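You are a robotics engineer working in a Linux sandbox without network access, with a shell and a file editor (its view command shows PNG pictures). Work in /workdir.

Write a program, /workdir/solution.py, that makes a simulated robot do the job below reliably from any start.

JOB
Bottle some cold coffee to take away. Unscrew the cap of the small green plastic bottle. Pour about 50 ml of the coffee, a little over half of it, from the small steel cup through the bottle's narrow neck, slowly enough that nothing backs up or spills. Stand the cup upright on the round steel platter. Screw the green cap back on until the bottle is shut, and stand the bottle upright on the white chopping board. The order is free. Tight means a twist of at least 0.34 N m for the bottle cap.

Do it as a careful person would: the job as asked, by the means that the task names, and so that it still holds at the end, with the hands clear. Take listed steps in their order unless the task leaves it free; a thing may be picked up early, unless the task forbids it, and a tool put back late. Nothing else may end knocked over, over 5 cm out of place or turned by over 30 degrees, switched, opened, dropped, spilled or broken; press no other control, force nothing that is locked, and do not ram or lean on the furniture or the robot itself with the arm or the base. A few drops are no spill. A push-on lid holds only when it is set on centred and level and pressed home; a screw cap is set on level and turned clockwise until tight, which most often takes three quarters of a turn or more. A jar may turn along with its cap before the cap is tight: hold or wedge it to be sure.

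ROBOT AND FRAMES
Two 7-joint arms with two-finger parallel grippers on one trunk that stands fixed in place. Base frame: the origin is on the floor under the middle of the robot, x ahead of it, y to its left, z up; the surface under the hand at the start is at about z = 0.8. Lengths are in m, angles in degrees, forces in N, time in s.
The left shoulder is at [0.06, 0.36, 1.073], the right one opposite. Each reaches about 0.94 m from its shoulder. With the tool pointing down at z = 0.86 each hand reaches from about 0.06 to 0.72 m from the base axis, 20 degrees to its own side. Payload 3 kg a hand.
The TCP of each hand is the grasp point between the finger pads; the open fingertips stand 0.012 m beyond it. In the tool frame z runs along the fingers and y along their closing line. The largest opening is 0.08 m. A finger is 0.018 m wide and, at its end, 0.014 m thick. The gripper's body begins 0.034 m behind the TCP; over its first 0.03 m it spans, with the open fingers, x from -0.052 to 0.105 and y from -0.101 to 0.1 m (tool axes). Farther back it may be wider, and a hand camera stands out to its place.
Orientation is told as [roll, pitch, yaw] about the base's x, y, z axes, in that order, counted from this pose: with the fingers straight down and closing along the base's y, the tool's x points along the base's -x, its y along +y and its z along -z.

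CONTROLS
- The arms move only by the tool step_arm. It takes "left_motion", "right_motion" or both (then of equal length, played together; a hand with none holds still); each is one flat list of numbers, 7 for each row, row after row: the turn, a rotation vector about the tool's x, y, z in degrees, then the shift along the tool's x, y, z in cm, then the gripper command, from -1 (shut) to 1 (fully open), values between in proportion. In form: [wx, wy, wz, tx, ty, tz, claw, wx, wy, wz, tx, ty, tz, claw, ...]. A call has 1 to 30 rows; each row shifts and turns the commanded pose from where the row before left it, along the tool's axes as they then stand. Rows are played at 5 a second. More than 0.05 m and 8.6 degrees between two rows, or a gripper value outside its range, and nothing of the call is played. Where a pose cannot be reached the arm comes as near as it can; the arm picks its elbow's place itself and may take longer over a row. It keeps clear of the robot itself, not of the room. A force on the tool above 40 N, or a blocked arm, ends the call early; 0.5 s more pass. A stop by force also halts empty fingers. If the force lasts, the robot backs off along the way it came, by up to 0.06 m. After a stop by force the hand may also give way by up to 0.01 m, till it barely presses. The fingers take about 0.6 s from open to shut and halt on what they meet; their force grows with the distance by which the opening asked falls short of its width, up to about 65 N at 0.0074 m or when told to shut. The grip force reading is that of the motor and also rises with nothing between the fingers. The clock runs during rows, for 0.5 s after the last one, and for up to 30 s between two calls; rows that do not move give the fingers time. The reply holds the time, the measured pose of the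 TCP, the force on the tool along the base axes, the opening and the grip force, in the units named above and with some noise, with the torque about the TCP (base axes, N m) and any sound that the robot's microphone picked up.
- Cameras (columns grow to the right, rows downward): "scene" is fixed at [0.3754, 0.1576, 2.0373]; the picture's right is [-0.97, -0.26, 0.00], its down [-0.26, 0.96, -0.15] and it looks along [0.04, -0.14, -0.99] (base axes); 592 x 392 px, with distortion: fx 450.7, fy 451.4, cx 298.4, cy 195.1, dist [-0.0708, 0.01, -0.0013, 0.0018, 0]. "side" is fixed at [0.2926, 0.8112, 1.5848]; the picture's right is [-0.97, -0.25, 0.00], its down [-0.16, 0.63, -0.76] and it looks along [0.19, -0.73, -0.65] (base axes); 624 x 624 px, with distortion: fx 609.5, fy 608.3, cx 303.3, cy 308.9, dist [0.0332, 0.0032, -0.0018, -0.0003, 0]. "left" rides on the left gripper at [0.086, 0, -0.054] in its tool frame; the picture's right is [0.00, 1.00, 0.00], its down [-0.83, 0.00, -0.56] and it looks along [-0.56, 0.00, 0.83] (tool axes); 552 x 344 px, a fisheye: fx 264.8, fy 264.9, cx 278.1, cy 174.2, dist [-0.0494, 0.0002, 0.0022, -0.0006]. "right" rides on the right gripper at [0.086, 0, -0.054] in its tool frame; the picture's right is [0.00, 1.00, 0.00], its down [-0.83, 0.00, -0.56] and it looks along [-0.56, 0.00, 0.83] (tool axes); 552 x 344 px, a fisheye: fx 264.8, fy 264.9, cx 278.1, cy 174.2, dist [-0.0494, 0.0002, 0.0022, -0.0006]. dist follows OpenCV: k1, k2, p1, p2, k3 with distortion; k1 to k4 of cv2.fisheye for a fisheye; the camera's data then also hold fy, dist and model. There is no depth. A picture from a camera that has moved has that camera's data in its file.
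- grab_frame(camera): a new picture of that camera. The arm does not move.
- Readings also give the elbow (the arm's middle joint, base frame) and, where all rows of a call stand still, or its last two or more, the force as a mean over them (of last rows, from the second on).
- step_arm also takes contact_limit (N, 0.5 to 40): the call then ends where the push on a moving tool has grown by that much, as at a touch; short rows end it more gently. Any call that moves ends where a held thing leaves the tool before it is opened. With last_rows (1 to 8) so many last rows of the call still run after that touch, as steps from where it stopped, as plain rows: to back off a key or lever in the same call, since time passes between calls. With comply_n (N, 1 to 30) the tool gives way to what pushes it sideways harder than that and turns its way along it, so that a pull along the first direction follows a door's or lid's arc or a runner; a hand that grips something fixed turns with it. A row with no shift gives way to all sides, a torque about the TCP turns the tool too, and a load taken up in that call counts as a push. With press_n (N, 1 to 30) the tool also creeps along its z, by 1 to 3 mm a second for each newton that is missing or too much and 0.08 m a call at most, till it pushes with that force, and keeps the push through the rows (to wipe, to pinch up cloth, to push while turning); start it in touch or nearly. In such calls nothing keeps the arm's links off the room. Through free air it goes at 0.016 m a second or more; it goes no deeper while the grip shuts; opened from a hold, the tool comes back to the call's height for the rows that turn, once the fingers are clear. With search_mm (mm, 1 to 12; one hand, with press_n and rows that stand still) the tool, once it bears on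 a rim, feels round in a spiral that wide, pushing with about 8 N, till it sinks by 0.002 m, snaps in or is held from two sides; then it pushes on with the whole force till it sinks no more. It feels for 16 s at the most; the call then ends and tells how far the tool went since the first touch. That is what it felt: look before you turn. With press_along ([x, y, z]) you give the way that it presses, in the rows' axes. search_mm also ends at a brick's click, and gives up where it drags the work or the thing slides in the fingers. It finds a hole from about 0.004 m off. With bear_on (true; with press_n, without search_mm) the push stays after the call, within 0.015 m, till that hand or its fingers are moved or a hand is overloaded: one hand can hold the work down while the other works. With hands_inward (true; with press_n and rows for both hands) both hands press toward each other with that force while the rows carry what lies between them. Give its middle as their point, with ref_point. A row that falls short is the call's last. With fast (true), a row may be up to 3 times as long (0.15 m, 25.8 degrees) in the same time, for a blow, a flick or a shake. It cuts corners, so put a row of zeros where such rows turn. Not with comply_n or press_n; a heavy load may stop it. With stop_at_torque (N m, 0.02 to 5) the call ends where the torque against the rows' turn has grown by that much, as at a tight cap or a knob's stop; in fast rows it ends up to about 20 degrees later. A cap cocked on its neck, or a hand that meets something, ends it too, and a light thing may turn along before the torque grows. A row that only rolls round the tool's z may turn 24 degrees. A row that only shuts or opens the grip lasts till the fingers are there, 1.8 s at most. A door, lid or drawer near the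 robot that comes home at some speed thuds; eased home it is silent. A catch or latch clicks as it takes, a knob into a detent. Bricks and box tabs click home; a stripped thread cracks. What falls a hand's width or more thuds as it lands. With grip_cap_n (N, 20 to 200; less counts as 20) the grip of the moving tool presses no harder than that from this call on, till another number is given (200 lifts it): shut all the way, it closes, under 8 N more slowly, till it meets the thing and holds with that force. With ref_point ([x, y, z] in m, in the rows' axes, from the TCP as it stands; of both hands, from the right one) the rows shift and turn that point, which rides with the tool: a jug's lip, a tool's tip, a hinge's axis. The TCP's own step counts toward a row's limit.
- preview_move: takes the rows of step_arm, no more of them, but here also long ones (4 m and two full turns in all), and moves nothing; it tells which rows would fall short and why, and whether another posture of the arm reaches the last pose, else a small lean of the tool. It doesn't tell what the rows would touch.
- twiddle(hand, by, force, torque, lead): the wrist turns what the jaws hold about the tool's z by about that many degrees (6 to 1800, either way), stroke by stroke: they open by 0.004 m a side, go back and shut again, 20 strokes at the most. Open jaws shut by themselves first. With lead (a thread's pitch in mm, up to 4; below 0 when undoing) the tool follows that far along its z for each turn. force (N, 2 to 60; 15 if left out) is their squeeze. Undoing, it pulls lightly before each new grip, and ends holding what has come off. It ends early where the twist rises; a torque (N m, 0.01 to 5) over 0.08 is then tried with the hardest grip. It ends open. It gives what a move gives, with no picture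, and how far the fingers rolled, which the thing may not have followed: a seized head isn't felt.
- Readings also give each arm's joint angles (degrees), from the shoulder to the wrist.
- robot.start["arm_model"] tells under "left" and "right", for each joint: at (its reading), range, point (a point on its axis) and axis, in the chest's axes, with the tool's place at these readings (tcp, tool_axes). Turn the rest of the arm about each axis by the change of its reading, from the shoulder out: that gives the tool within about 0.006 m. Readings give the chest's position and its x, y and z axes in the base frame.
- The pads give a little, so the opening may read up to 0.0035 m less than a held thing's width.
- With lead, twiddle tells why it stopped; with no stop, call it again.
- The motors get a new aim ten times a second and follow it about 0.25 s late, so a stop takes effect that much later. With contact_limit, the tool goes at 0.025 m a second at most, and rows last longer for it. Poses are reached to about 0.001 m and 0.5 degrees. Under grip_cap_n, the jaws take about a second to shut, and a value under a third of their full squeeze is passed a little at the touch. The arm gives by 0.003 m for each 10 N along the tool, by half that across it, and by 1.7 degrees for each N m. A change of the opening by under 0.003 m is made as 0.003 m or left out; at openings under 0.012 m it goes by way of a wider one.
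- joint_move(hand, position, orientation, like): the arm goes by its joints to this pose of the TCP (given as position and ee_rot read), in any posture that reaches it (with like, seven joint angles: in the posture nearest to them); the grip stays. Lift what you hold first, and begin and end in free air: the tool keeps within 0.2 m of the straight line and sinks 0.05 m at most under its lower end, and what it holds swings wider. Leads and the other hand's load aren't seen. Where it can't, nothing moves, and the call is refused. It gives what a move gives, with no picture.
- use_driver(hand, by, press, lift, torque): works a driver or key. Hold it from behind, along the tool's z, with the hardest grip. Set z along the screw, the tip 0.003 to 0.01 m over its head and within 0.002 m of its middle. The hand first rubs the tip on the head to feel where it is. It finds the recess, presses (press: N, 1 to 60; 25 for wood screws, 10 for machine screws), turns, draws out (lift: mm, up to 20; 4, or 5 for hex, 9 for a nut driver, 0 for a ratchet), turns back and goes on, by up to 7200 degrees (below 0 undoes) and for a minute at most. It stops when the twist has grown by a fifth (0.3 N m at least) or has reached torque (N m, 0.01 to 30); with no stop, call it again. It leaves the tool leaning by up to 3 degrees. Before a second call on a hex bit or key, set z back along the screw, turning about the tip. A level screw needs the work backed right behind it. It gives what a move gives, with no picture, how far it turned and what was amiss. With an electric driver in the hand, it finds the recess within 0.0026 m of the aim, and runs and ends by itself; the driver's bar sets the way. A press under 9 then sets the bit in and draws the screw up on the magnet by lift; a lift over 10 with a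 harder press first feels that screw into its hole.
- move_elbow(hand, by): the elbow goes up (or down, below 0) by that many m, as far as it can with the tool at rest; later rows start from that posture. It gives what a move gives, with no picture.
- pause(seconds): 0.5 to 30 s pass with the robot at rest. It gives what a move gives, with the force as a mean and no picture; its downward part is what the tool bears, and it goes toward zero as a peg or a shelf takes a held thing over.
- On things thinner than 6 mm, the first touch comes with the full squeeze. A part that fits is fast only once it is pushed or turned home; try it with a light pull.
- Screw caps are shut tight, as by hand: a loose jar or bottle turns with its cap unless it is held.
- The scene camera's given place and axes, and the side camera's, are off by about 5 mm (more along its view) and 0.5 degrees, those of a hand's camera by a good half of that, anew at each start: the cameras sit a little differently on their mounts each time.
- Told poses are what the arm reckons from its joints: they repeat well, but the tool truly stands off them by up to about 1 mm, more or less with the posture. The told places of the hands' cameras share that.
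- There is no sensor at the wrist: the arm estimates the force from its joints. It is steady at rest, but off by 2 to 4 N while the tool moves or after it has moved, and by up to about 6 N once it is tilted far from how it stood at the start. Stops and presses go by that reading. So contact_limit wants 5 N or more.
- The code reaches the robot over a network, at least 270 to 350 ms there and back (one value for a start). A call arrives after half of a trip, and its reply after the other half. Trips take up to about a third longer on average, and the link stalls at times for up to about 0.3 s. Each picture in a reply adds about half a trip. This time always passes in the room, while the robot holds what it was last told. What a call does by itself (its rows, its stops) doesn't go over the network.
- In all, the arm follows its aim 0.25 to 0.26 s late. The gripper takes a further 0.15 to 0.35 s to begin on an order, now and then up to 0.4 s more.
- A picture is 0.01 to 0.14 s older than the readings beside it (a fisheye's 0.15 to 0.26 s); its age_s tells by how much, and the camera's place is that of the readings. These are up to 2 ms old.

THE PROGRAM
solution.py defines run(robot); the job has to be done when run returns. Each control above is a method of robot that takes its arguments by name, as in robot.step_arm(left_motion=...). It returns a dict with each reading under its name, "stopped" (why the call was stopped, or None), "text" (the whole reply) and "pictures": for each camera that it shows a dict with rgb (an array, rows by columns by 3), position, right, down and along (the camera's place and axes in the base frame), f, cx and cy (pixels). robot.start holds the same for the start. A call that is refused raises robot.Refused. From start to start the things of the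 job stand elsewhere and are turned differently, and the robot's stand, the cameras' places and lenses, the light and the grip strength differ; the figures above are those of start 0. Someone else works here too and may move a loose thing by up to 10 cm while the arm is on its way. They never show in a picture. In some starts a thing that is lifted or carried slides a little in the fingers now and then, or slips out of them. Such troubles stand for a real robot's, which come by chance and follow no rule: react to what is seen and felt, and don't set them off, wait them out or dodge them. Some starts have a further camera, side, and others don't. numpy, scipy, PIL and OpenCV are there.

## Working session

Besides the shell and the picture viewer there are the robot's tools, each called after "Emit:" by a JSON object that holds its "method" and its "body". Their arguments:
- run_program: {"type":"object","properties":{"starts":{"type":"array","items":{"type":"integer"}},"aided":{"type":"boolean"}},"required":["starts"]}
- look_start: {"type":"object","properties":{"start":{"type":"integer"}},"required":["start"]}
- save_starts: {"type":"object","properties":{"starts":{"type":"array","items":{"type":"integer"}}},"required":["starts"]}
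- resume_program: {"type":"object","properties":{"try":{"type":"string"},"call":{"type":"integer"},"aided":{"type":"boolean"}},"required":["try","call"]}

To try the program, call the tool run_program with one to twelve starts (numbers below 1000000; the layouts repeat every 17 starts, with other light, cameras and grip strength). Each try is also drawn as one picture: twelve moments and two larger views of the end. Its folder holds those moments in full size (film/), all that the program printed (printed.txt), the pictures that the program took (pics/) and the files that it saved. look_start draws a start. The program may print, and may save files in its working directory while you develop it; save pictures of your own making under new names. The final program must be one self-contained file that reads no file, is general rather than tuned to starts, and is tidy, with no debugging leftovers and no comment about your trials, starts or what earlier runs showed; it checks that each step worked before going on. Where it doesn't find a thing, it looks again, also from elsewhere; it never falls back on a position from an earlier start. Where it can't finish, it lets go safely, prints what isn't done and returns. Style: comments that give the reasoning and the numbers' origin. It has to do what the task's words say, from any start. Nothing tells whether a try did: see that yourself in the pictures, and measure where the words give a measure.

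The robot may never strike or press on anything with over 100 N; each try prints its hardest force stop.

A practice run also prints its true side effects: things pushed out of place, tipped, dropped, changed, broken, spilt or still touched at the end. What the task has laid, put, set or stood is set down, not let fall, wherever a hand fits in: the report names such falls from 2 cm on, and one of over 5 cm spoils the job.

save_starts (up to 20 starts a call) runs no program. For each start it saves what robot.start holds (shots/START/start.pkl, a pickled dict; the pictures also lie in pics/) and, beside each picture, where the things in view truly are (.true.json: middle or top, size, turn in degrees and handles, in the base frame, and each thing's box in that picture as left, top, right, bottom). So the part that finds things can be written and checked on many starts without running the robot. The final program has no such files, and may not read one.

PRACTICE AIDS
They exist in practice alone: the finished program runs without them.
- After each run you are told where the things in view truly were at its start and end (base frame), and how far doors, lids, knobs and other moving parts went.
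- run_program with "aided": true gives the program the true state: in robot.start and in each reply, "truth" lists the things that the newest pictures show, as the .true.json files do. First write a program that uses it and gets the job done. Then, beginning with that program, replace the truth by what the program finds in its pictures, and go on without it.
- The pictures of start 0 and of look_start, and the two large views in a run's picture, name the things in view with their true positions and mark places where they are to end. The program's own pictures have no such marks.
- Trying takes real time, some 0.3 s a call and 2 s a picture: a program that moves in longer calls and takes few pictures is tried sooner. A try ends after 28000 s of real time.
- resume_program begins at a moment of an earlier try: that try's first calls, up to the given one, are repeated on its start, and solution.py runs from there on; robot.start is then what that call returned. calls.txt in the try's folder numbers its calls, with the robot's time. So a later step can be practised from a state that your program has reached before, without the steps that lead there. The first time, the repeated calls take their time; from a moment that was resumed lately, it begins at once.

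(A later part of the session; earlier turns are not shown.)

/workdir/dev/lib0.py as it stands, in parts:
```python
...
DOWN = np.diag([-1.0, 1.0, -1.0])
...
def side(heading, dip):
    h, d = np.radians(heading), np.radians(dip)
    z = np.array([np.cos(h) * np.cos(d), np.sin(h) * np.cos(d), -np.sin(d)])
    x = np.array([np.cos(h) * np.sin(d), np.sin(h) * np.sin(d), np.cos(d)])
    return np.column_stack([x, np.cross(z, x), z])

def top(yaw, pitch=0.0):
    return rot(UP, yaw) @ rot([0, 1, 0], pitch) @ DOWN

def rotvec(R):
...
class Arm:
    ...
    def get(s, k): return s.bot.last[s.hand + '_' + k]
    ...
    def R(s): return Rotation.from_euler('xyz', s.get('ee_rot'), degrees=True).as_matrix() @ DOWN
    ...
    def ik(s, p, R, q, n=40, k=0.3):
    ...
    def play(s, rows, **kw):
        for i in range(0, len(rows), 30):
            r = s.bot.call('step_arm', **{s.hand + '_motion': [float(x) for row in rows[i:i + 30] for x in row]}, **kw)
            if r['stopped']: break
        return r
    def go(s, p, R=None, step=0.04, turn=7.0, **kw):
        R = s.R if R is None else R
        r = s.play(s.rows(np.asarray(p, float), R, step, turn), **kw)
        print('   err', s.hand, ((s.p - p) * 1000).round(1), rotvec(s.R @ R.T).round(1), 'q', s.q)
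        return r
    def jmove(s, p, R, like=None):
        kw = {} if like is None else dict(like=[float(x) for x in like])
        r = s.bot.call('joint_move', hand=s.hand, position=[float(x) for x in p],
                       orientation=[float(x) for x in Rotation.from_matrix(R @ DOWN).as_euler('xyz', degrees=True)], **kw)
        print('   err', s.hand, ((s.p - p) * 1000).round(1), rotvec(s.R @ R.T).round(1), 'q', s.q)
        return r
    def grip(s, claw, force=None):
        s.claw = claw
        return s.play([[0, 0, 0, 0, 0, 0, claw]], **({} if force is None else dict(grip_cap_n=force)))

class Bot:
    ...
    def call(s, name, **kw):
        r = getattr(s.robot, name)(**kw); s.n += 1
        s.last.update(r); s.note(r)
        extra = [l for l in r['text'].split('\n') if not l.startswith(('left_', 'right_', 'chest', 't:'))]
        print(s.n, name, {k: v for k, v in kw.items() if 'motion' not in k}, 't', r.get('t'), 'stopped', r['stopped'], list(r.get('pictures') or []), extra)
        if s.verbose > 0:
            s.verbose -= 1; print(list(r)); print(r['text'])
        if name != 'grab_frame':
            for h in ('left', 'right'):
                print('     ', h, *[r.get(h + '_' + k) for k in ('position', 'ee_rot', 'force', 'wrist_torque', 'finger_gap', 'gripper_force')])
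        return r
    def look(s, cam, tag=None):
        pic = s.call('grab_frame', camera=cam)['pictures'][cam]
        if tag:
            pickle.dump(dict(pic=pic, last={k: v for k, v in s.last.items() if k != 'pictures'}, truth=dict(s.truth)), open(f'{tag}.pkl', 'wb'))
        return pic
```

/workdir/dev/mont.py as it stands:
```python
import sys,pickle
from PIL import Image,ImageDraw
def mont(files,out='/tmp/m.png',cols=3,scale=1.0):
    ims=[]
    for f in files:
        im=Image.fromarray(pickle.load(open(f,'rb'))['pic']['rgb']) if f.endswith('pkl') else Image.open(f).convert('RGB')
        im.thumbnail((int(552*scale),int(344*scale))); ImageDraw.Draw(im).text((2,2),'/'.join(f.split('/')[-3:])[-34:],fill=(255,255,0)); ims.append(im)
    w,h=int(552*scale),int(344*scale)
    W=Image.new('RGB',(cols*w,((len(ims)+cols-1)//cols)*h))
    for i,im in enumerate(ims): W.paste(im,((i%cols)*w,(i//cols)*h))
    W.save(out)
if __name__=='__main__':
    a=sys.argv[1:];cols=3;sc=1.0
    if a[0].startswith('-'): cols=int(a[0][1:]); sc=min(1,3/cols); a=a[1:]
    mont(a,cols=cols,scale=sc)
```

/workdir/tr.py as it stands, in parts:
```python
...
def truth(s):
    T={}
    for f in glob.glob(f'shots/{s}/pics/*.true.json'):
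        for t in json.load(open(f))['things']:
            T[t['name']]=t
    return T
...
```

View /tmp/m.png

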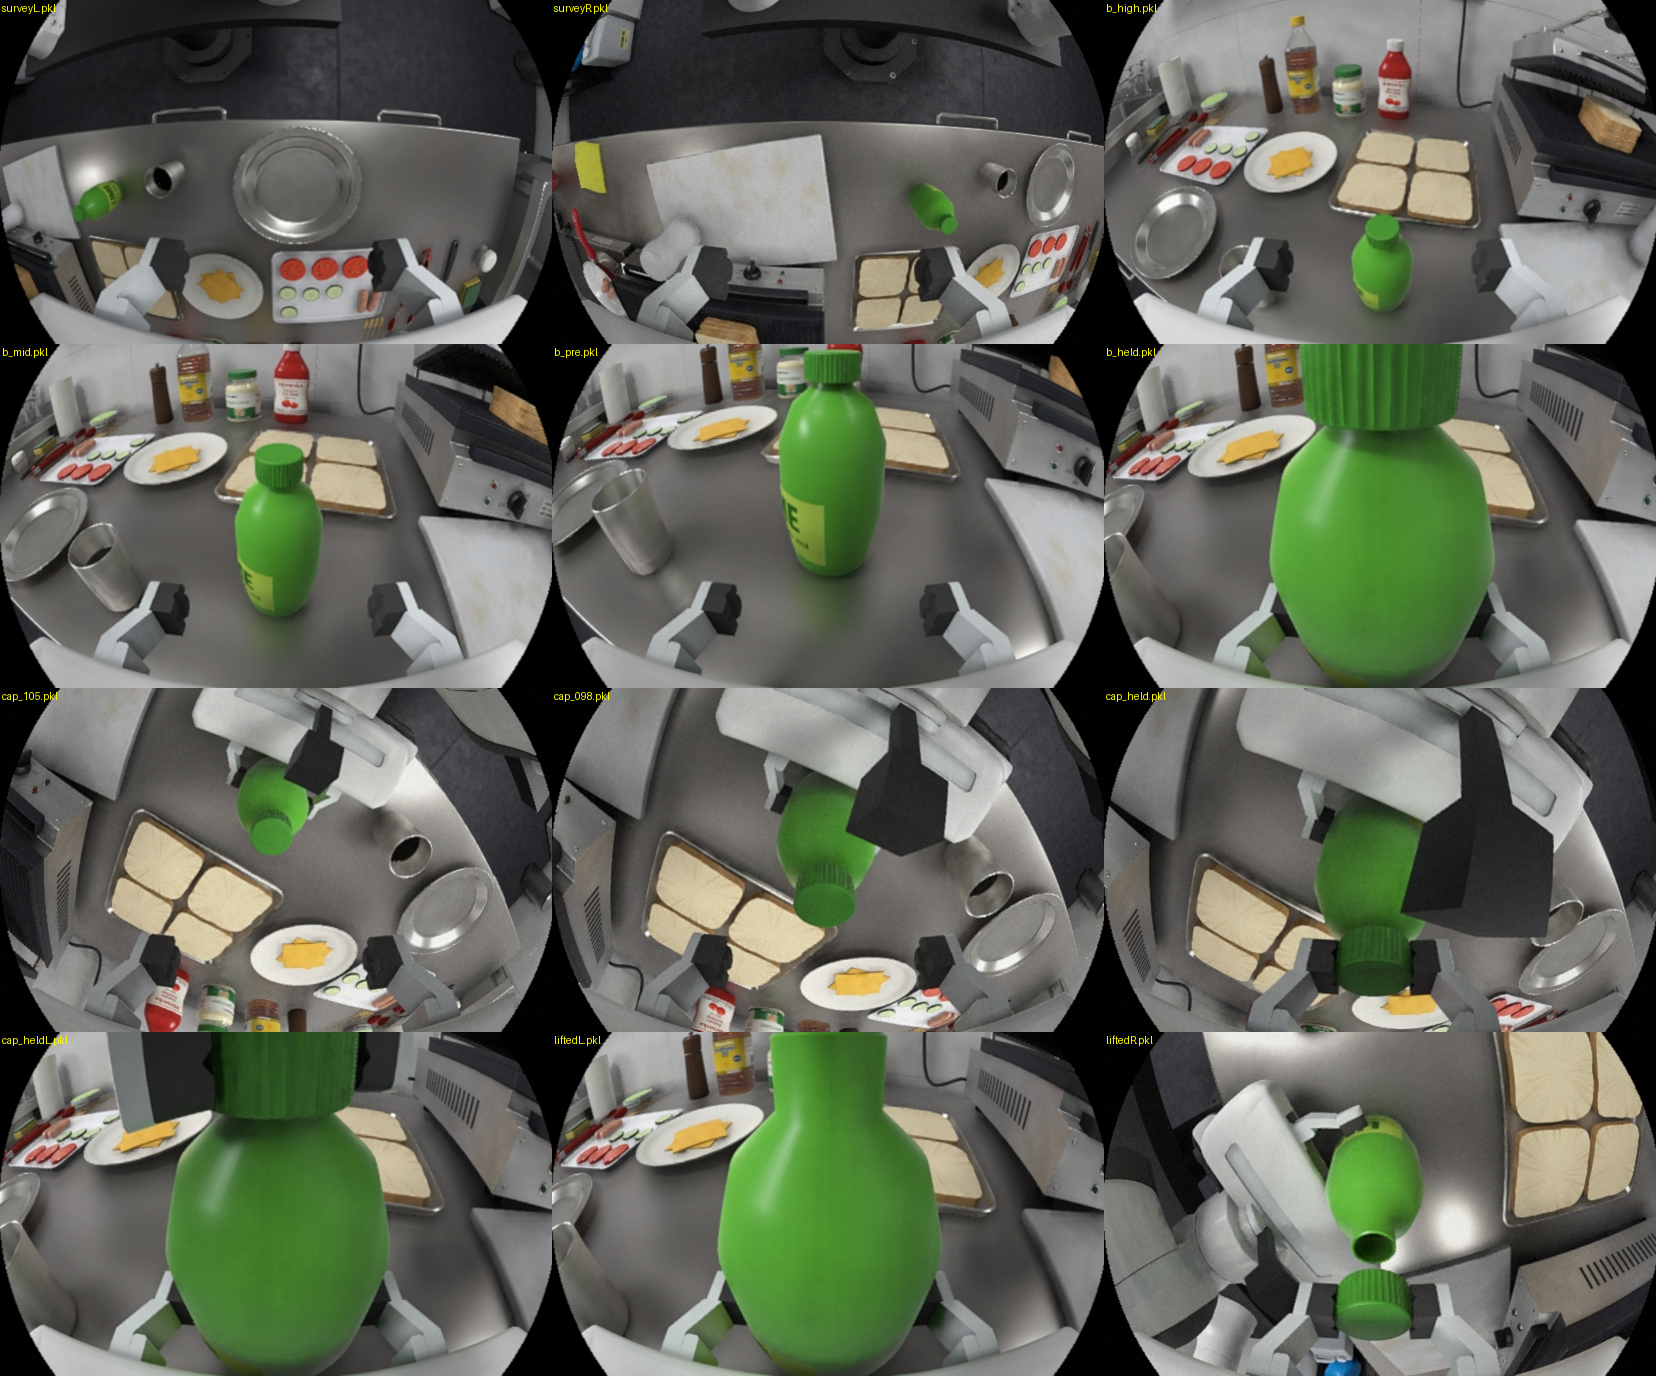

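```bash
cd /workdir; python3 - <<'E'
s=open('dev/lib0.py').read()
a=s.index("        extra = [l for"); b=s.index("        return r\n    def look")
s=s[:a]+'''        extra = [l for l in r['text'].split('\\n') if not l.startswith(('left_', 'right_', 'chest', 't:', 'taken', 'stopped')) and 'joints allow' not in l]
        if name != 'grab_frame':
            h = kw.get('hand') or ('left' if 'left_motion' in kw else 'right')
            print(s.n, name, h, {k: v for k, v in kw.items() if k not in ('left_motion', 'right_motion', 'hand', 'position', 'orientation', 'like')} or '', 't', r.get('t'), r['stopped'] or '', extra or '',
                  *[r.get(h + '_' + k) for k in ('position', 'force', 'wrist_torque', 'finger_gap', 'gripper_force')])
        elif extra: print(extra)
'''+s[b:]
s=s.replace("'q', s.q)","'q', s.q.round().astype(int))")
open('dev/lib0.py','w').write(s)
E
cat > dev/e2.py <<'E'

def run(robot):
    b = Bot(robot); L, R = b.L, b.R
    B = np.array([0.523, -0.014, 0.943]); C = np.array([0.478, 0.149, 0.875])
    R.go(R.p + [0, -0.05, 0.08])
    R.play([[0, 0, 20, 0, 0, 0, -1]] * 11)
    R.go([0.42, -0.25, 1.1], top(20))
    L.grip(1)
    L.go(L.p - 0.08 * L.R[:, 2], step=0.02)
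    L.go(L.p + [0, 0, 0.1]); b.look('left', 'open1')
    L.go(L.p + [0, 0, 0.12])
    h = -100; Rc = side(h, 15)
    g = C - [0, 0, 0.027] - 0.005 * Rc[:, 2]; pre = g - 0.07 * Rc[:, 2]
    q, e, m = L.ik(pre + [0, 0, 0.17], Rc, [10, 15, 0, 140, 90, 65, 20]); print(q, e, m)
    L.jmove(pre + [0, 0, 0.17], Rc, q); b.look('left', 'c_high')
    L.go(pre + [0, 0, 0.06], Rc); b.look('left', 'c_mid')
    L.go(pre, Rc); b.look('left', 'c_pre')
    print(b.truth['steel cup'], b.truth['lime juice bottle'])
    L.go(g, Rc, step=0.012); b.look('left', 'c_at')
    L.grip(-1, 40); b.look('left', 'c_held')
    R.go(B + [-0.11, -0.06, 0.05], top(25, -40)); b.look('right', 'r0')
    d = np.array([np.cos(np.radians(h)), np.sin(np.radians(h)), 0])
    lip = L.R.T @ (C + 0.028 * d - L.p); print('lip', lip)
    L.go(L.p + [0, 0, 0.11], Rc, step=0.012); b.look('left', 'c_lift')
    def pose(t, a, hh):
        Rt = side(h, 15 + t)
        return B - a * d + [0, 0, hh] - Rt @ lip, Rt
    L.go(*pose(0, 0.05, 0.04), step=0.012); b.look('left', 'p00'); b.look('right', 'r00')
    L.go(*pose(30, 0.015, 0.025), step=0.005, turn=2); b.look('left', 'p30'); b.look('right', 'r30')
    for t in (35, 39, 42, 45, 48, 51, 54, 57, 60, 63, 66):
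        hh = (0.004 + 0.006 * np.cos(np.radians(t))) / np.sin(np.radians(t))
        L.go(*pose(t, 0.005, hh), step=0.003, turn=0.4); b.look('right', f'r{t}'); b.look('left', f'p{t}')
        print(b.truth['steel cup'])
    L.go(*pose(40, 0.008, 0.016), step=0.01, turn=4); b.look('left', 'back40')
    L.go(*pose(0, 0.06, 0.04), step=0.01, turn=4); b.look('left', 'back0'); b.look('right', 'rend')
E
cat dev/lib0.py dev/e2.py > solution.py
```

```text
(no output)
```

Emit:
{"method": "resume_program", "body": {"try": "002_start0", "call": 41, "aided": true}}

```text
start 0: the program ran to its end; ended at 159 s after 66 calls; force stops 0; side effects: lime bottle/cap tipped; spilled 6 ml or g; lime bottle/cap is still touched; pick cup is still touched; something was spilt; picture: runs/003_start0/film.png
truly, at the start (base frame, m): lime juice bottle middle [0.523, -0.014, 0.871], turned -157.0 degrees; steel cup middle [0.478, 0.149, 0.838], turned -26.0 degrees; platter top [0.507, 0.396, 0.804], turned 95.0 degrees; white chopping board top [0.553, -0.357, 0.814], turned -173.0 degrees; slice of bread middle [0.767, -0.387, 1.004]; slice of bread middle [0.769, -0.386, 0.991]; slice of bread middle [0.769, -0.387, 0.979]; slice of bread middle [0.769, -0.387, 0.966]; salt pot cap middle [0.61, -0.517, 0.965], turned -173.0 degrees; bottle cap middle [0.523, -0.014, 0.938], turned -157.0 degrees; left press dial middle [0.66, -0.35, 0.864], turned to 0.0 degrees (shut 0.0, open 240.0); drip tray middle [0.678, -0.454, 0.915], turned 180.0 degrees; left press lid middle [0.867, -0.334, 1.051], turned to 17.5 degrees (shut 0.0, open 42.0); chopping board middle [0.558, -0.394, 0.807], turned -173.0 degrees; salt pot middle [0.61, -0.517, 0.887], turned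 -173.0 degrees; steel platter middle [0.507, 0.396, 0.811], turned 95.0 degrees
truly, at the end (base frame, m): lime juice bottle middle [0.523, -0.015, 0.871], turned -157.0 degrees; steel cup middle [0.538, 0.073, 0.945], turned -26.0 degrees; platter top [0.507, 0.396, 0.804], turned 95.0 degrees; white chopping board top [0.553, -0.357, 0.814], turned -173.0 degrees; bottle cap middle [0.415, -0.073, 0.989], turned 8.0 degrees; slice of bread middle [0.711, 0.037, 0.81]; slice of bread middle [0.711, -0.079, 0.81]; right counter drawer middle [0.554, 0.147, 0.676], slid to 0.0 (shut 0.0, open 0.38); bread tray middle [0.77, -0.02, 0.807], turned 180.0 degrees; slice of cheese middle [0.75, 0.225, 0.811]; slice of cheese middle [0.75, 0.225, 0.808]; side plate middle [0.75, 0.225, 0.81], turned 180.0 degrees; slice of bread middle [0.827, 0.038, 0.81]; steel platter middle [0.507, 0.396, 0.811], turned 95.0 degrees; slice of bread middle [0.826, -0.079, 0.81]; slice of tomato middle [0.695, 0.39, 0.808], turned 180.0 degrees
truly, parts that move: left press dial turns from 0 (shut) to 240 (open) degrees: 0 at the start, 0 to 0 on the way, 0 at the end; left press lid turns from 0 (shut) to 42 (open) degrees: 17.5 at the start, 17.5 to 17.5 on the way, 17.5 at the end; right counter drawer slides from 0 (shut) to 380 (open) mm: 0 at the start, 0 to 0 on the way, 0 at the end
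eft [0.7 0.3 0. ] [ 0.2  0.2 -0.1] q [ 27  10   3 126  39  42  81]
{'name': 'steel cup', 'centre': [0.532, 0.037, 0.95], 'size': [0.058, 0.057, 0.075], 'yaw': -21.0, 'tilt': 48, 'foot_top_z': [0.899, 1.001]}
44 step_arm left  t 132.0   [0.5303, 0.0309, 0.9632] [-0.8, 0.9, -2.2] [0.08, -0.23, 0.34] 0.0549 37.4
   err left [-0.4 -0.7  0.7] [-0.1 -0.1 -0.2] q [ 28  10   3 126  35  41  85]
{'name': 'steel cup', 'centre': [0.531, 0.036, 0.952], 'size': [0.058, 0.057, 0.075], 'yaw': -20.0, 'tilt': 51, 'foot_top_z': [0.901, 1.003]}
47 step_arm left  t 135.6   [0.5306, 0.0314, 0.9638] [-1.0, 1.6, -1.4] [0.04, -0.3, 0.31] 0.0549 37.2
   err left [-0.   0.3 -0.1] [0.1 0.1 0.3] q [ 29  10   2 125  30  41  90]
{'name': 'steel cup', 'centre': [0.531, 0.037, 0.953], 'size': [0.058, 0.057, 0.075], 'yaw': -19.0, 'tilt': 54, 'foot_top_z': [0.902, 1.003]}
50 step_arm left  t 139.2   [0.5308, 0.0306, 0.9651] [-2.1, 1.5, -0.5] [0.01, -0.37, 0.28] 0.0547 37.7
   err left [ 0.3  0.2 -0.3] [ 0.   0.1 -0. ] q [ 30  10   2 125  25  42  94]
{'name': 'steel cup', 'centre': [0.532, 0.037, 0.954], 'size': [0.058, 0.057, 0.075], 'yaw': -19.0, 'tilt': 57, 'foot_top_z': [0.905, 1.004]}
53 step_arm left  t 142.8   [0.53, 0.0295, 0.9671] [-0.9, -0.3, -0.9] [0.13, -0.25, 0.19] 0.0547 37.3
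   err left [-0.4 -0.1  0.2] [ 0.2 -0.1  0.1] q [ 32  10   1 124  20  42  98]
{'name': 'steel cup', 'centre': [0.531, 0.036, 0.957], 'size': [0.058, 0.057, 0.075], 'yaw': -18.0, 'tilt': 60, 'foot_top_z': [0.908, 1.006]}
56 step_arm left  t 146.4   [0.5299, 0.0285, 0.9678] [-0.7, -0.6, -1.5] [0.04, -0.28, 0.28] 0.0547 37.6
   err left [-0.3 -0.3 -0.6] [-0.3  0.2 -0.3] q [ 32  10   1 123  16  43 101]
{'name': 'steel cup', 'centre': [0.531, 0.036, 0.958], 'size': [0.058, 0.057, 0.075], 'yaw': -18.0, 'tilt': 62, 'foot_top_z': [0.909, 1.006]}
59 step_arm left  t 150.3   [0.5302, 0.0281, 0.97] [-0.4, 1.1, -1.1] [-0.03, -0.15, 0.21] 0.0547 36.7
   err left [0.1 0.3 0.1] [-0.1 -0.4  0.2] q [ 34  10   0 123  12  44 106]
{'name': 'steel cup', 'centre': [0.532, 0.036, 0.96], 'size': [0.058, 0.057, 0.075], 'yaw': -16.0, 'tilt': 66, 'foot_top_z': [0.913, 1.007]}
62 step_arm left  t 153.6   [0.5311, 0.0359, 0.9605] [-2.6, 1.5, -0.1] [-0.17, -0.47, 0.54] 0.0547 37.2
   err left [-0.3  0.3  0.1] [ 0.2 -0.  -0.1] q [ 24  10   4 126  50  44  70]
64 step_arm left  t 157.3   [0.5387, 0.0784, 0.9568] [-5.0, 3.0, -0.8] [0.41, -0.42, 0.52] 0.0547 37.1
   err left [-0.2  0.4 -0.1] [-0.1 -0.1 -0.1] q [  8  19   4 126  82  76  36]
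```

```bash
cd /workdir/runs/003_start0; python3 ../../dev/mont.py c_high.pkl c_mid.pkl c_pre.pkl c_held.pkl p00.pkl p30.pkl p45.pkl p54.pkl p66.pkl r30.pkl r54.pkl rend.pkl; grep lip printed.txt; sed -n 1,24p printed.txt | grep err
```

```text
lip [ 0.0338356  -0.00031568  0.02543301]
   err right [-0.8  0.6  1.4] [0. 0. 0.] q [ -52   19   90  118  -21   64 -209]
   err right [-2.2  1.2 -1.2] [ 0.3 -0.3 -0.8] q [-27 -42  38 145  26  72 -25]
   err left [ 0.4  0.1 -0.1] [-0.   0.1  0. ] q [  48   32   17  130 -106   88  -21]
   err left [-0.3  0.4  0. ] [ 0.1  0.1 -0. ] q [  46   17   19  135 -102   82  -30]
   err left [-1.  -0.3 -0.6] [ 0.1  0.  -0. ] q [ 45   0  20 136 -96  76 -44]
   err left [-0.3  0.2 -0.2] [0.  0.  0.1] q [  6   2 -13 136  68  90  40]
   err left [-0.1  0.3  0.5] [-0.1 -0.1 -0.1] q [  1  16  -7 135  70  86  27]
   err left [ 0.3 -0.5 -0.4] [-0.1 -0.1 -0.1] q [  1  26  -6 132  72  84  21]
   err left [-0.7  0.3 -0.7] [ 0.   0.  -0.1] q [  5  27  -2 134  79  79  20]
```

View /tmp/m.png

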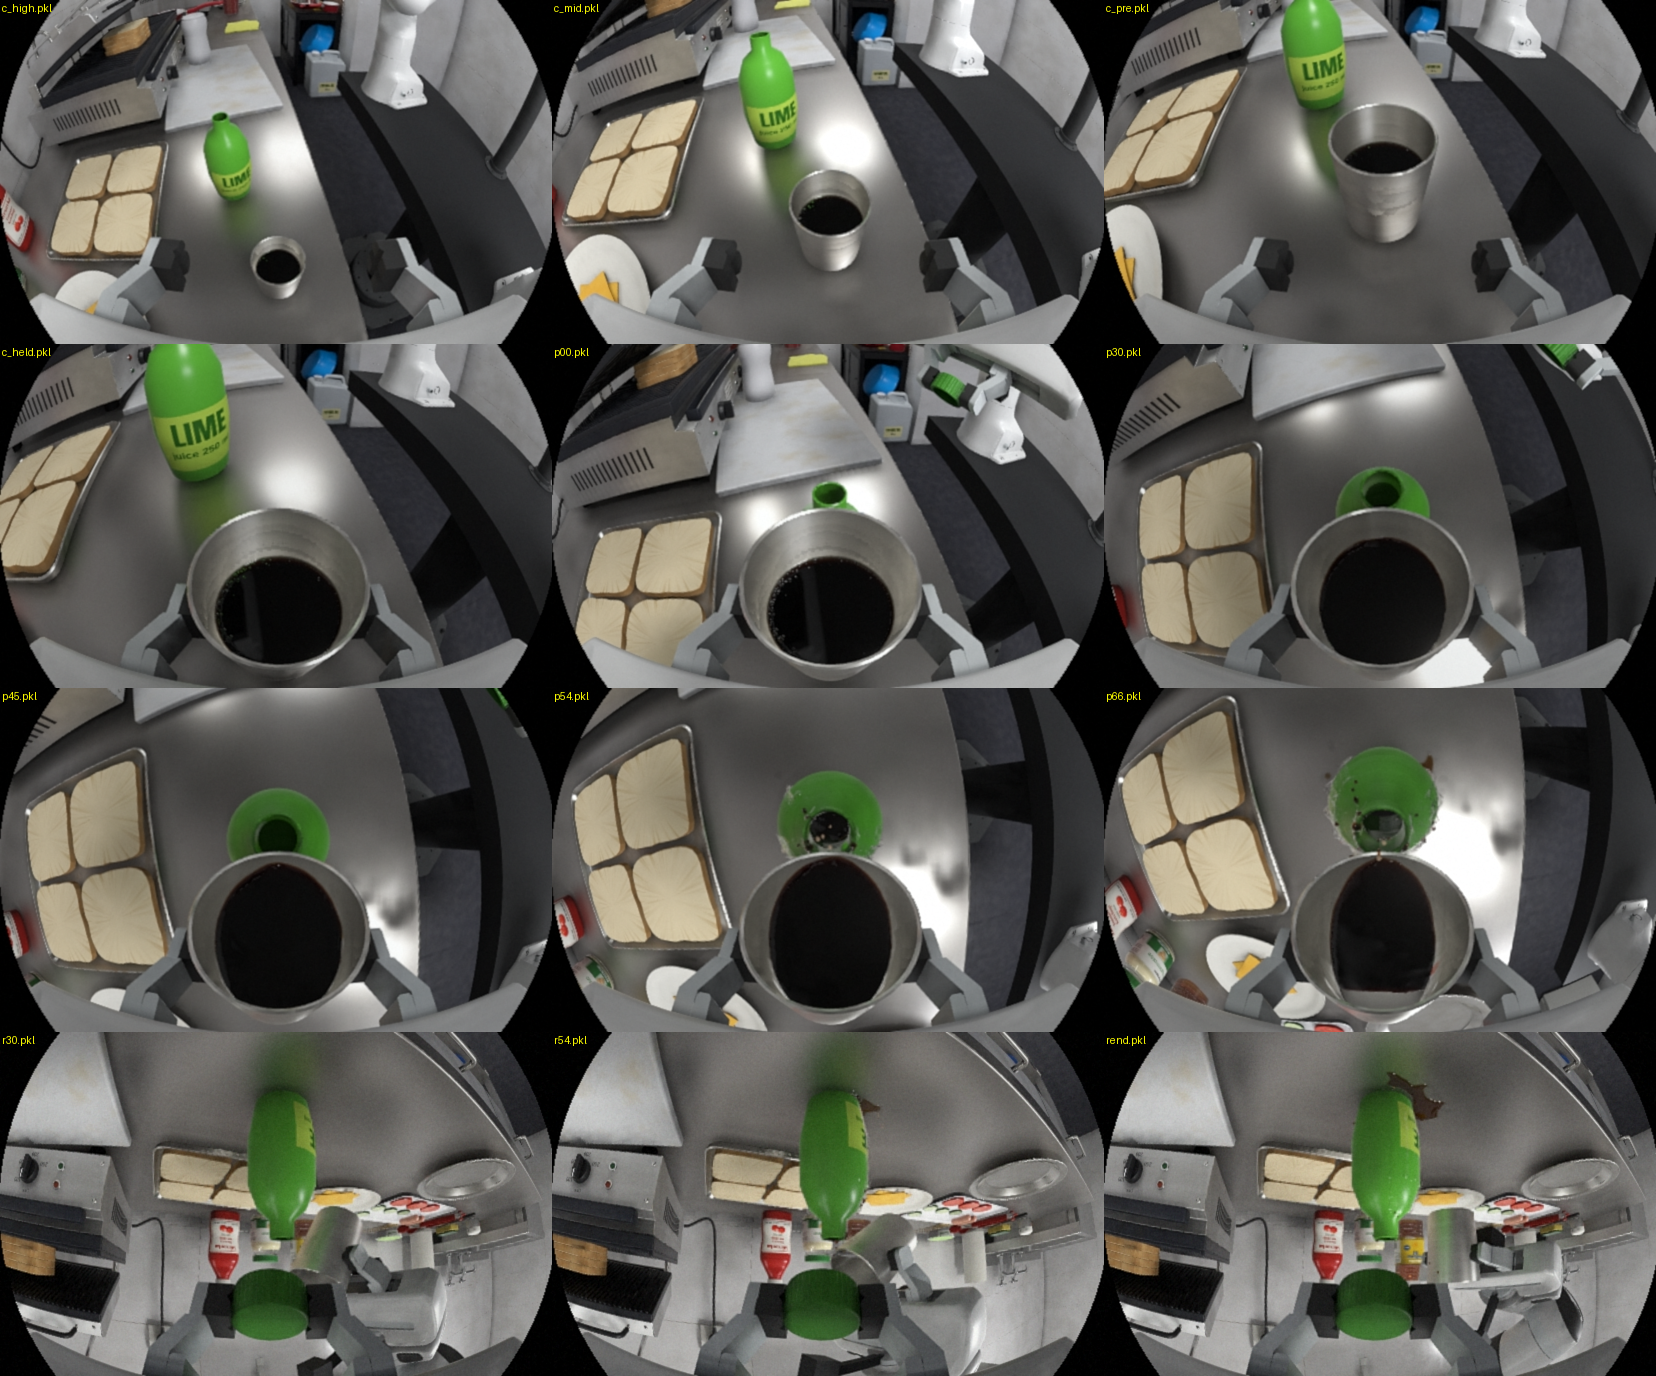

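```bash
cd /workdir/runs/003_start0; python3 - <<'E'
import pickle
from PIL import Image,ImageDraw
ts=[45,48,51,54,57,60,63,66]
W=Image.new('RGB',(1600,1200))
for i,t in enumerate(ts):
    a=Image.fromarray(pickle.load(open(f'p{t}.pkl','rb'))['pic']['rgb']).crop((228,105,328,190)).resize((400,340),Image.BICUBIC)
    b=Image.fromarray(pickle.load(open(f'r{t}.pkl','rb'))['pic']['rgb']).crop((250,180,330,232)).rotate(180).resize((400,260),Image.BICUBIC)
    ImageDraw.Draw(a).text((3,3),str(t),fill=(255,255,0))
    W.paste(a,((i%4)*400,(i//4)*600)); W.paste(b,((i%4)*400,(i//4)*600+340))
W.save('/tmp/m.png')
E
```

```text
(no output)
```

View /tmp/m.png

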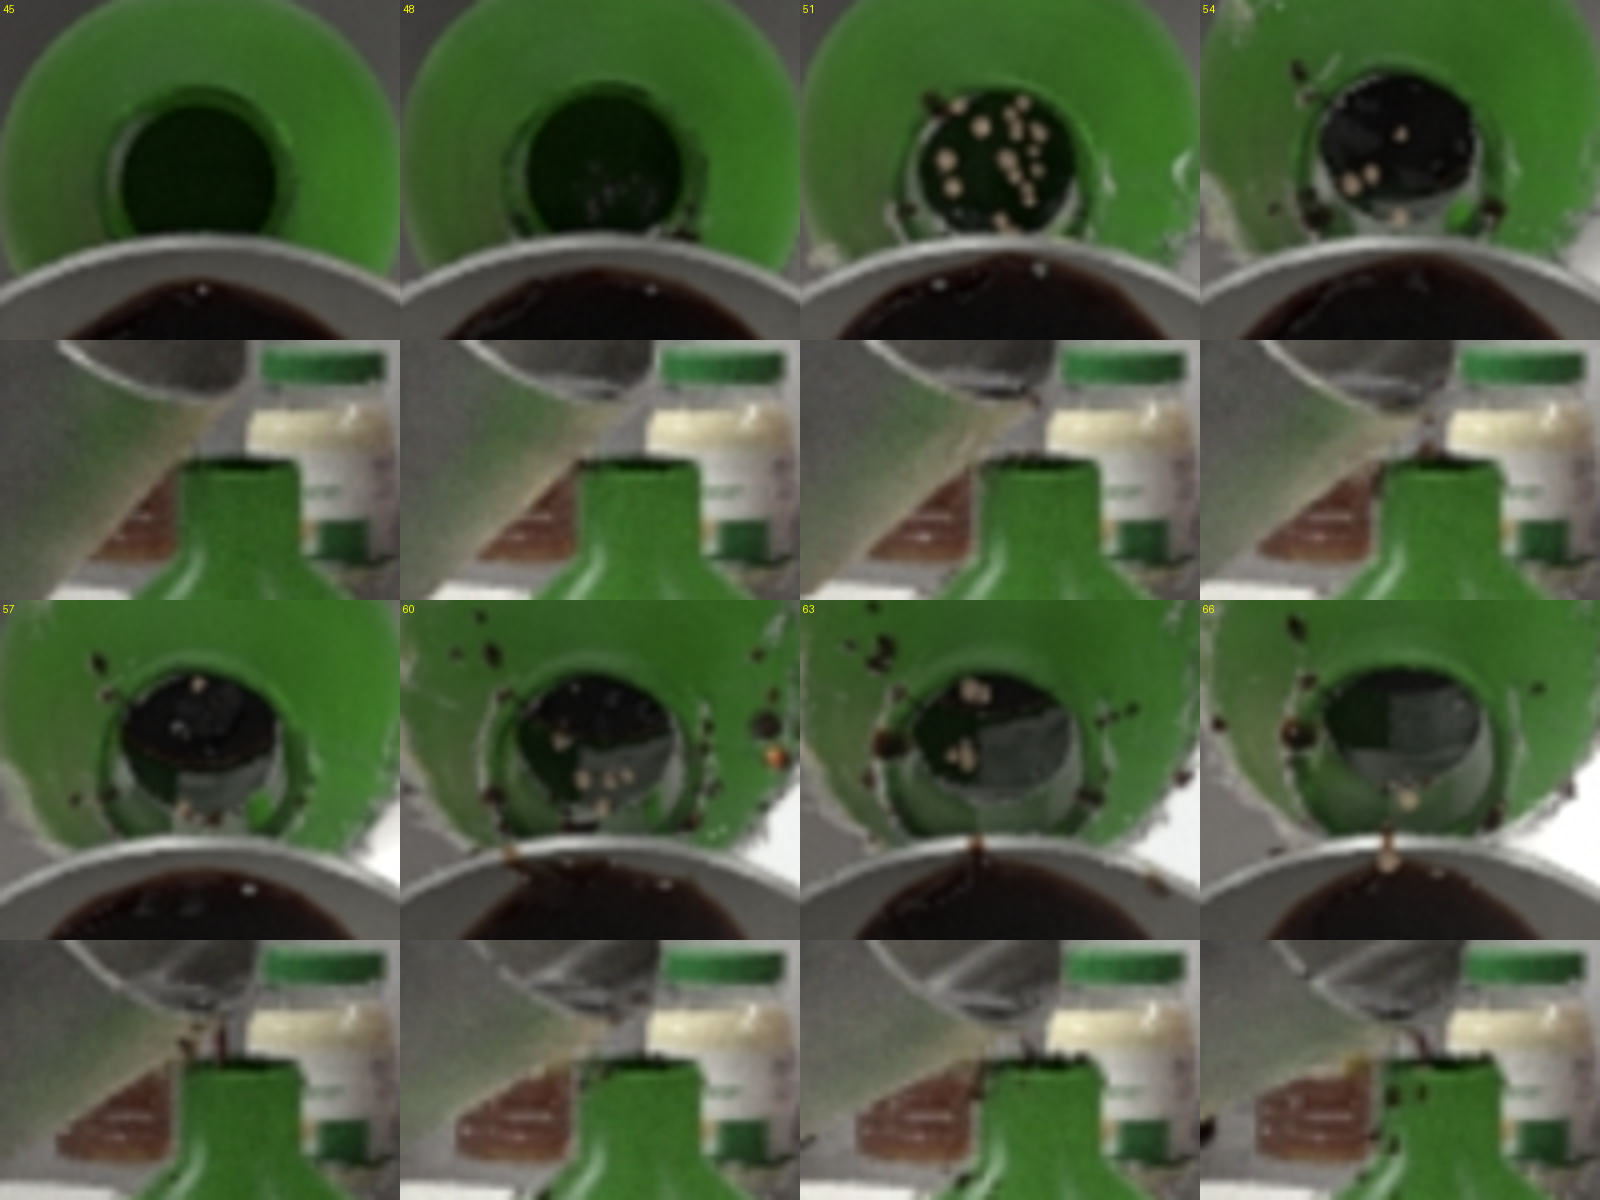

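```bash
cd /workdir; python3 - <<'E'
import pickle
from PIL import Image,ImageDraw
W=Image.new('RGB',(1600,1000))
fs=[('shots/0','left'),('shots/2','right'),('shots/8','left'),('shots/13','right')]
ims=[Image.open(f'{a}/pics/000_{b}.png') for a,b in fs]
ims[0]=Image.fromarray(pickle.load(open('runs/002_start0/b_pre.pkl','rb'))['pic']['rgb'])
for i,im in enumerate(ims):
    W.paste(im.crop((100,225,200,345)).resize((400,480),Image.BICUBIC),((i%2)*800,(i//2)*500))
    W.paste(im.crop((356,225,456,345)).resize((400,480),Image.BICUBIC),((i%2)*800+400,(i//2)*500))
W.save('/tmp/m.png')
E
```

```text
(no output)
```

View /tmp/m.png

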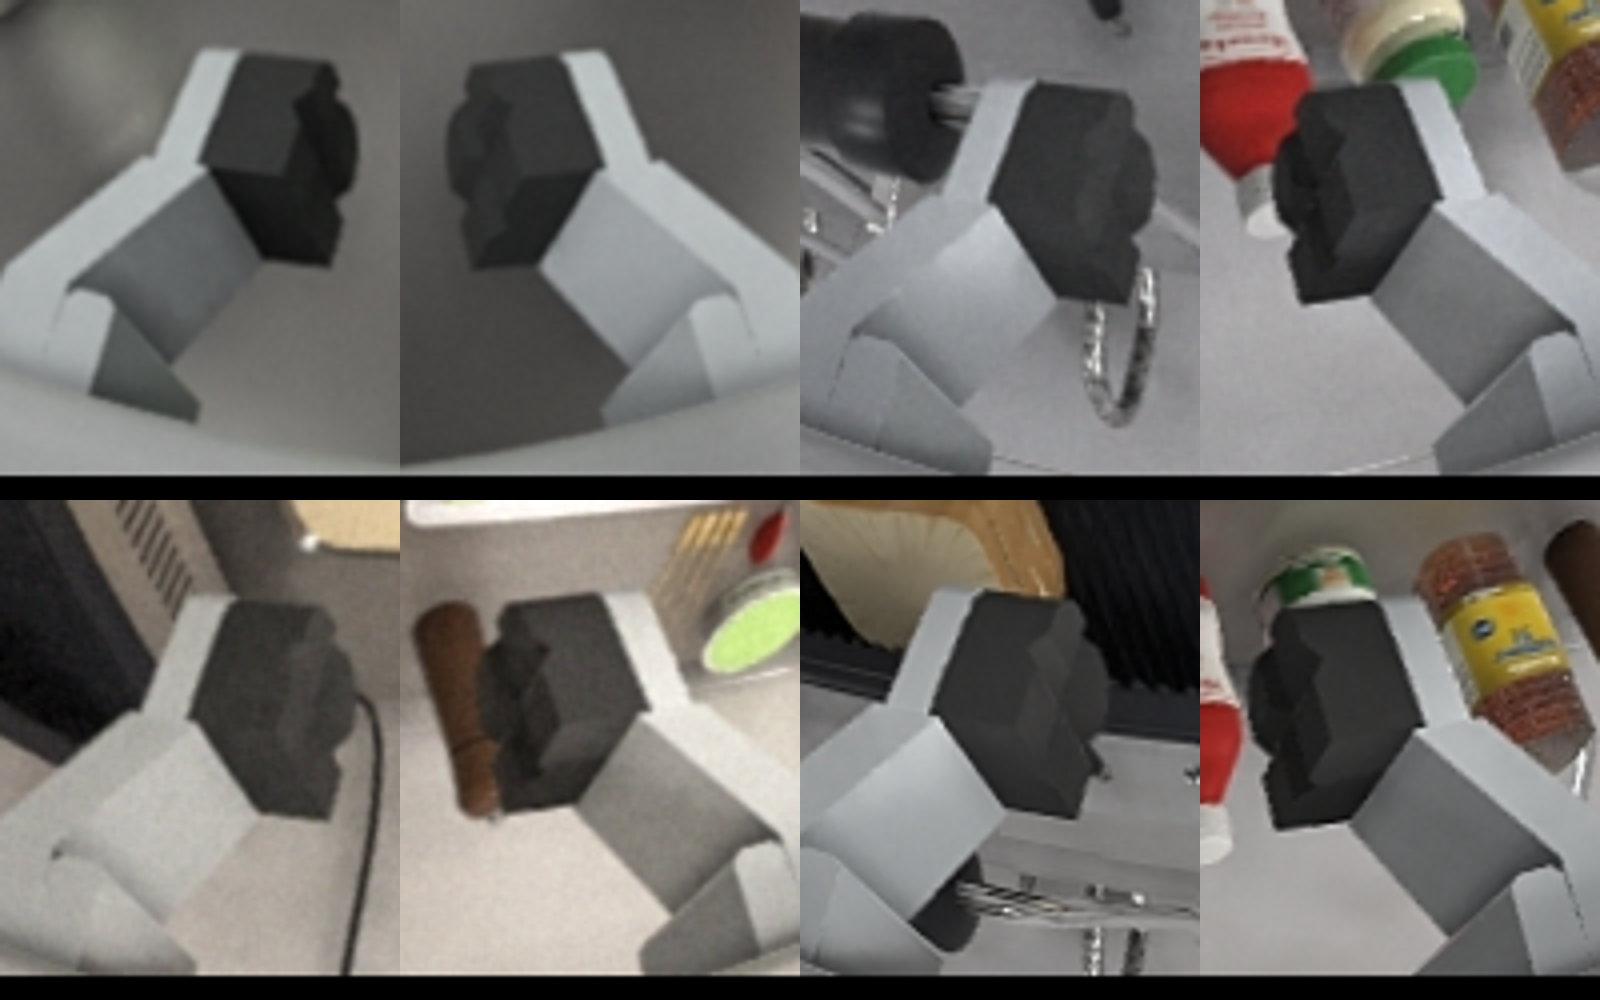

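```bash
cd /workdir; cat > dev/v0.py <<'E'
import sys; sys.path.insert(0,'/workdir/dev'); sys.path.insert(0,'/workdir')
from lib0 import *
from scipy import ndimage, optimize
import glob,os,json
np.set_printoptions(precision=4,suppress=True,linewidth=200)
class View:
    def __init__(s,pic,p=None,R=None):
        s.rgb=pic['rgb']; s.pos=np.array(pic['position'],float); s.ax=np.column_stack([pic['right'],pic['down'],pic['along']])
        s.f=np.array([pic['f'],pic.get('fy',pic['f'])]); s.c=np.array([pic['cx'],pic['cy']]); s.k=np.array(pic['dist']); s.p,s.R=p,R
        s.grey=s.rgb.astype(np.float32).mean(2)
    def proj_cam(s,Q):
        r=np.hypot(Q[...,0],Q[...,1])+1e-12; t=np.arctan2(r,Q[...,2]); t2=t*t
        td=t*(1+t2*(s.k[0]+t2*(s.k[1]+t2*(s.k[2]+t2*s.k[3]))))
        return Q[...,:2]*(td/r)[...,None]*s.f+s.c
    def proj(s,P): return s.proj_cam((np.asarray(P)-s.pos)@s.ax)
    def rays_cam(s,uv):
        m=(np.asarray(uv,float)-s.c)/s.f; td=np.linalg.norm(m,axis=-1)+1e-12; t=td.copy()
        for _ in range(12):
            t2=t*t; t=td/(1+t2*(s.k[0]+t2*(s.k[1]+t2*(s.k[2]+t2*s.k[3]))))
        return np.concatenate([m*(np.sin(t)/td)[...,None],np.cos(t)[...,None]],-1)
    def rays(s,uv): return s.rays_cam(uv)@s.ax.T
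def load(f,hand=None):
    d=pickle.load(open(f,'rb'))
    if 'pictures' in d: pic=d['pictures'][hand]; last=d
    else:
        pic,last=d['pic'],d['last']
        if pic.get('model')!='fisheye': return None
        hand=min(('left','right'),key=lambda h:abs(np.linalg.norm(np.array(last[h+'_position'])-pic['position'])-0.1015))
    v=View(pic,np.array(last[hand+'_position']),Rotation.from_euler('xyz',last[hand+'_ee_rot'],degrees=True).as_matrix()@DOWN)
    v.gap=last[hand+'_finger_gap']; v.hand=hand; v.truth=d.get('truth'); v.name=f
    return v
def samp(img,uv): return ndimage.map_coordinates(img,[uv[...,1],uv[...,0]],order=1,mode='nearest')
E
cat > dev/he.py <<'E'
from v0 import *
for s in range(6):
    for h in ('left','right'):
        v=load(f'shots/{s}/start.pkl',h); print(s,h,v.R.T@(v.pos-v.p),(v.R.T@v.ax).T.ravel())
V=[load(f) for f in sorted(glob.glob('runs/002_start0/*.pkl')+glob.glob('runs/003_start0/*.pkl'))]
V=[v for v in V if v and not (os.path.basename(v.name)[0]=='r' and os.path.basename(v.name)!='r0.pkl')]
for v in V[:12]: print(v.name,v.hand,v.R.T@(v.pos-v.p),(v.R.T@v.ax).T.ravel())
sift=cv2.SIFT_create(contrastThreshold=0.02)
for v in V:
    kp,v.des=sift.detectAndCompute(cv2.resize(cv2.cvtColor(v.rgb,cv2.COLOR_RGB2GRAY),None,fx=2,fy=2,interpolation=cv2.INTER_CUBIC),None)
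    v.uv=(np.array([k.pt for k in kp])-0.25+0.5)/2-0.5; v.r=v.rays_cam(v.uv)
bf=cv2.BFMatcher(); M=[]
def err(p1,d1,p2,d2):
    n=np.cross(d1,d2); nn=np.linalg.norm(n,axis=1); b=p2-p1
    t1=(np.cross(b,d2)*n).sum(1)/nn**2; t2=(np.cross(b,d1)*n).sum(1)/nn**2
    return (n@b)/nn/np.hypot(t1,t2)*265,t1,t2
for i,a in enumerate(V):
    for b in V[i+1:]:
        if np.linalg.norm(a.pos-b.pos)<0.03: continue
        m=[x for x,y in bf.knnMatch(a.des,b.des,2) if x.distance<0.7*y.distance]
        if len(m)<8: continue
        ia=np.array([x.queryIdx for x in m]); ib=np.array([x.trainIdx for x in m])
        e,t1,t2=err(a.pos,a.r[ia]@a.ax.T,b.pos,b.r[ib]@b.ax.T)
        ok=(abs(e)<4)&(t1>0.13)&(t2>0.13)&(t1<2)&(np.linalg.norm(a.uv[ia]-b.uv[ib],axis=1)>4)
        if ok.sum()>5: M.append((a,b,ia[ok][:40],ib[ok][:40]))
print(len(M),sum(len(m[2]) for m in M))
def pose(v,x):
    x=x[:6] if v.hand=='left' else x[6:]
    return v.pos+v.R@x[:3]/1000, v.ax@Rotation.from_rotvec(x[3:],degrees=True).as_matrix()
def res(x):
    P={id(v):pose(v,x) for v in V}; out=[]
    for a,b,ia,ib in M:
        (p1,A1),(p2,A2)=P[id(a)],P[id(b)]
        out.append(err(p1,a.r[ia]@A1.T,p2,b.r[ib]@A2.T)[0])
    return np.concatenate(out)
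r=optimize.least_squares(res,np.zeros(12),loss='cauchy',f_scale=0.4)
print(r.x.reshape(2,6),np.median(abs(res(0*r.x))),np.median(abs(r.fun)))
E
python3 dev/he.py
```

```text
0 left [ 0.0852  0.0006 -0.0534] [-0.0021  1.     -0.0008 -0.8274 -0.0022 -0.5617 -0.5617 -0.0004  0.8274]
0 right [ 0.0859 -0.001  -0.0546] [-0.001   1.     -0.0012 -0.827  -0.0015 -0.5621 -0.5621  0.0004  0.827 ]
1 left [ 0.0858 -0.0003 -0.0538] [ 0.0002  1.      0.0002 -0.8278  0.0003 -0.5608 -0.5608 -0.0002  0.8278]
1 right [ 0.087  -0.0004 -0.0541] [ 0.0011  1.      0.001  -0.8279  0.0015 -0.5609 -0.5609 -0.0003  0.8279]
2 left [ 0.0863  0.0009 -0.0538] [-0.001   1.     -0.0011 -0.8269 -0.0015 -0.5623 -0.5623  0.0003  0.8269]
2 right [ 0.0852  0.0001 -0.0539] [-0.0012  1.     -0.0015 -0.8264 -0.0019 -0.5631 -0.5631  0.0005  0.8264]
3 left [ 0.0869 -0.0005 -0.0538] [ 0.0001  1.     -0.0011 -0.8274 -0.0006 -0.5616 -0.5616  0.001   0.8274]
3 right [ 0.086   0.0011 -0.0542] [-0.0003  1.     -0.0005 -0.8276 -0.0005 -0.5614 -0.5614  0.0003  0.8276]
4 left [ 0.0861  0.0007 -0.0536] [-0.0009  1.      0.002  -0.8264  0.0003 -0.5631 -0.5631 -0.0022  0.8264]
4 right [ 0.0855 -0.0003 -0.0544] [-0.0005  1.      0.0013 -0.8266  0.0003 -0.5626 -0.5626 -0.0015  0.8266]
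5 left [ 0.0861  0.0009 -0.0537] [ 0.0005  1.     -0.0001 -0.8271  0.0005 -0.5622 -0.5622  0.0003  0.8271]
5 right [ 0.0853 -0.0004 -0.0542] [ 0.0004  1.     -0.0003 -0.8271  0.0001 -0.5622 -0.5622  0.0005  0.827 ]
runs/002_start0/after_twiddleL.pkl left [ 0.0856 -0.0002 -0.0532] [-0.0009  1.     -0.001  -0.8263 -0.0014 -0.5633 -0.5633  0.0003  0.8263]
runs/002_start0/after_twiddleR.pkl right [ 0.0853  0.0002 -0.0542] [-0.0017  1.      0.0003 -0.8269 -0.0012 -0.5623 -0.5623 -0.0011  0.8269]
runs/002_start0/b_held.pkl left [ 0.0858 -0.0003 -0.0532] [-0.0009  1.     -0.0009 -0.8263 -0.0013 -0.5632 -0.5632  0.0003  0.8263]
runs/002_start0/b_high.pkl left [ 0.0856 -0.0004 -0.0527] [ 0.0003  1.     -0.0011 -0.8265 -0.0004 -0.563  -0.5629  0.0011  0.8265]
runs/002_start0/b_mid.pkl left [ 0.0857 -0.0005 -0.0529] [-0.0013  1.     -0.0008 -0.8264 -0.0016 -0.5631 -0.5631 -0.0001  0.8264]
runs/002_start0/b_pre.pkl left [ 0.0859 -0.0001 -0.0529] [-0.0019  1.     -0.0008 -0.8255 -0.0021 -0.5644 -0.5644 -0.0004  0.8254]
runs/002_start0/cap_094.pkl right [ 0.0864 -0.0012 -0.0547] [-0.0006  1.     -0.0015 -0.8271 -0.0013 -0.5621 -0.5621  0.0009  0.827 ]
runs/002_start0/cap_098.pkl right [ 0.0869 -0.0012 -0.054 ] [-0.001   1.     -0.0022 -0.8279 -0.0021 -0.5609 -0.5608  0.0013  0.8279]
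runs/002_start0/cap_105.pkl right [ 0.0867 -0.0009 -0.0543] [-0.0022  1.     -0.0022 -0.8248 -0.003  -0.5654 -0.5654  0.0005  0.8248]
runs/002_start0/cap_held.pkl right [ 0.0865 -0.0011 -0.0546] [-0.0009  1.     -0.0013 -0.8268 -0.0014 -0.5624 -0.5624  0.0006  0.8268]
runs/002_start0/cap_heldL.pkl left [ 0.0857 -0.0003 -0.0532] [-0.0009  0.9999 -0.0007 -0.8262 -0.0013 -0.5633 -0.5632  0.0002  0.8262]
runs/002_start0/liftedL.pkl left [ 0.0856 -0.0002 -0.0532] [-0.0009  1.     -0.001  -0.8263 -0.0014 -0.5633 -0.5633  0.0003  0.8263]
380 7205
[[ 0.999   1.1321 -3.9841 -0.1284 -0.1861 -0.0623]
 [ 0.0241  3.7711  0.2721  0.0132  0.3024 -0.1895]] 0.7829358463472227 0.2948833216795956
```

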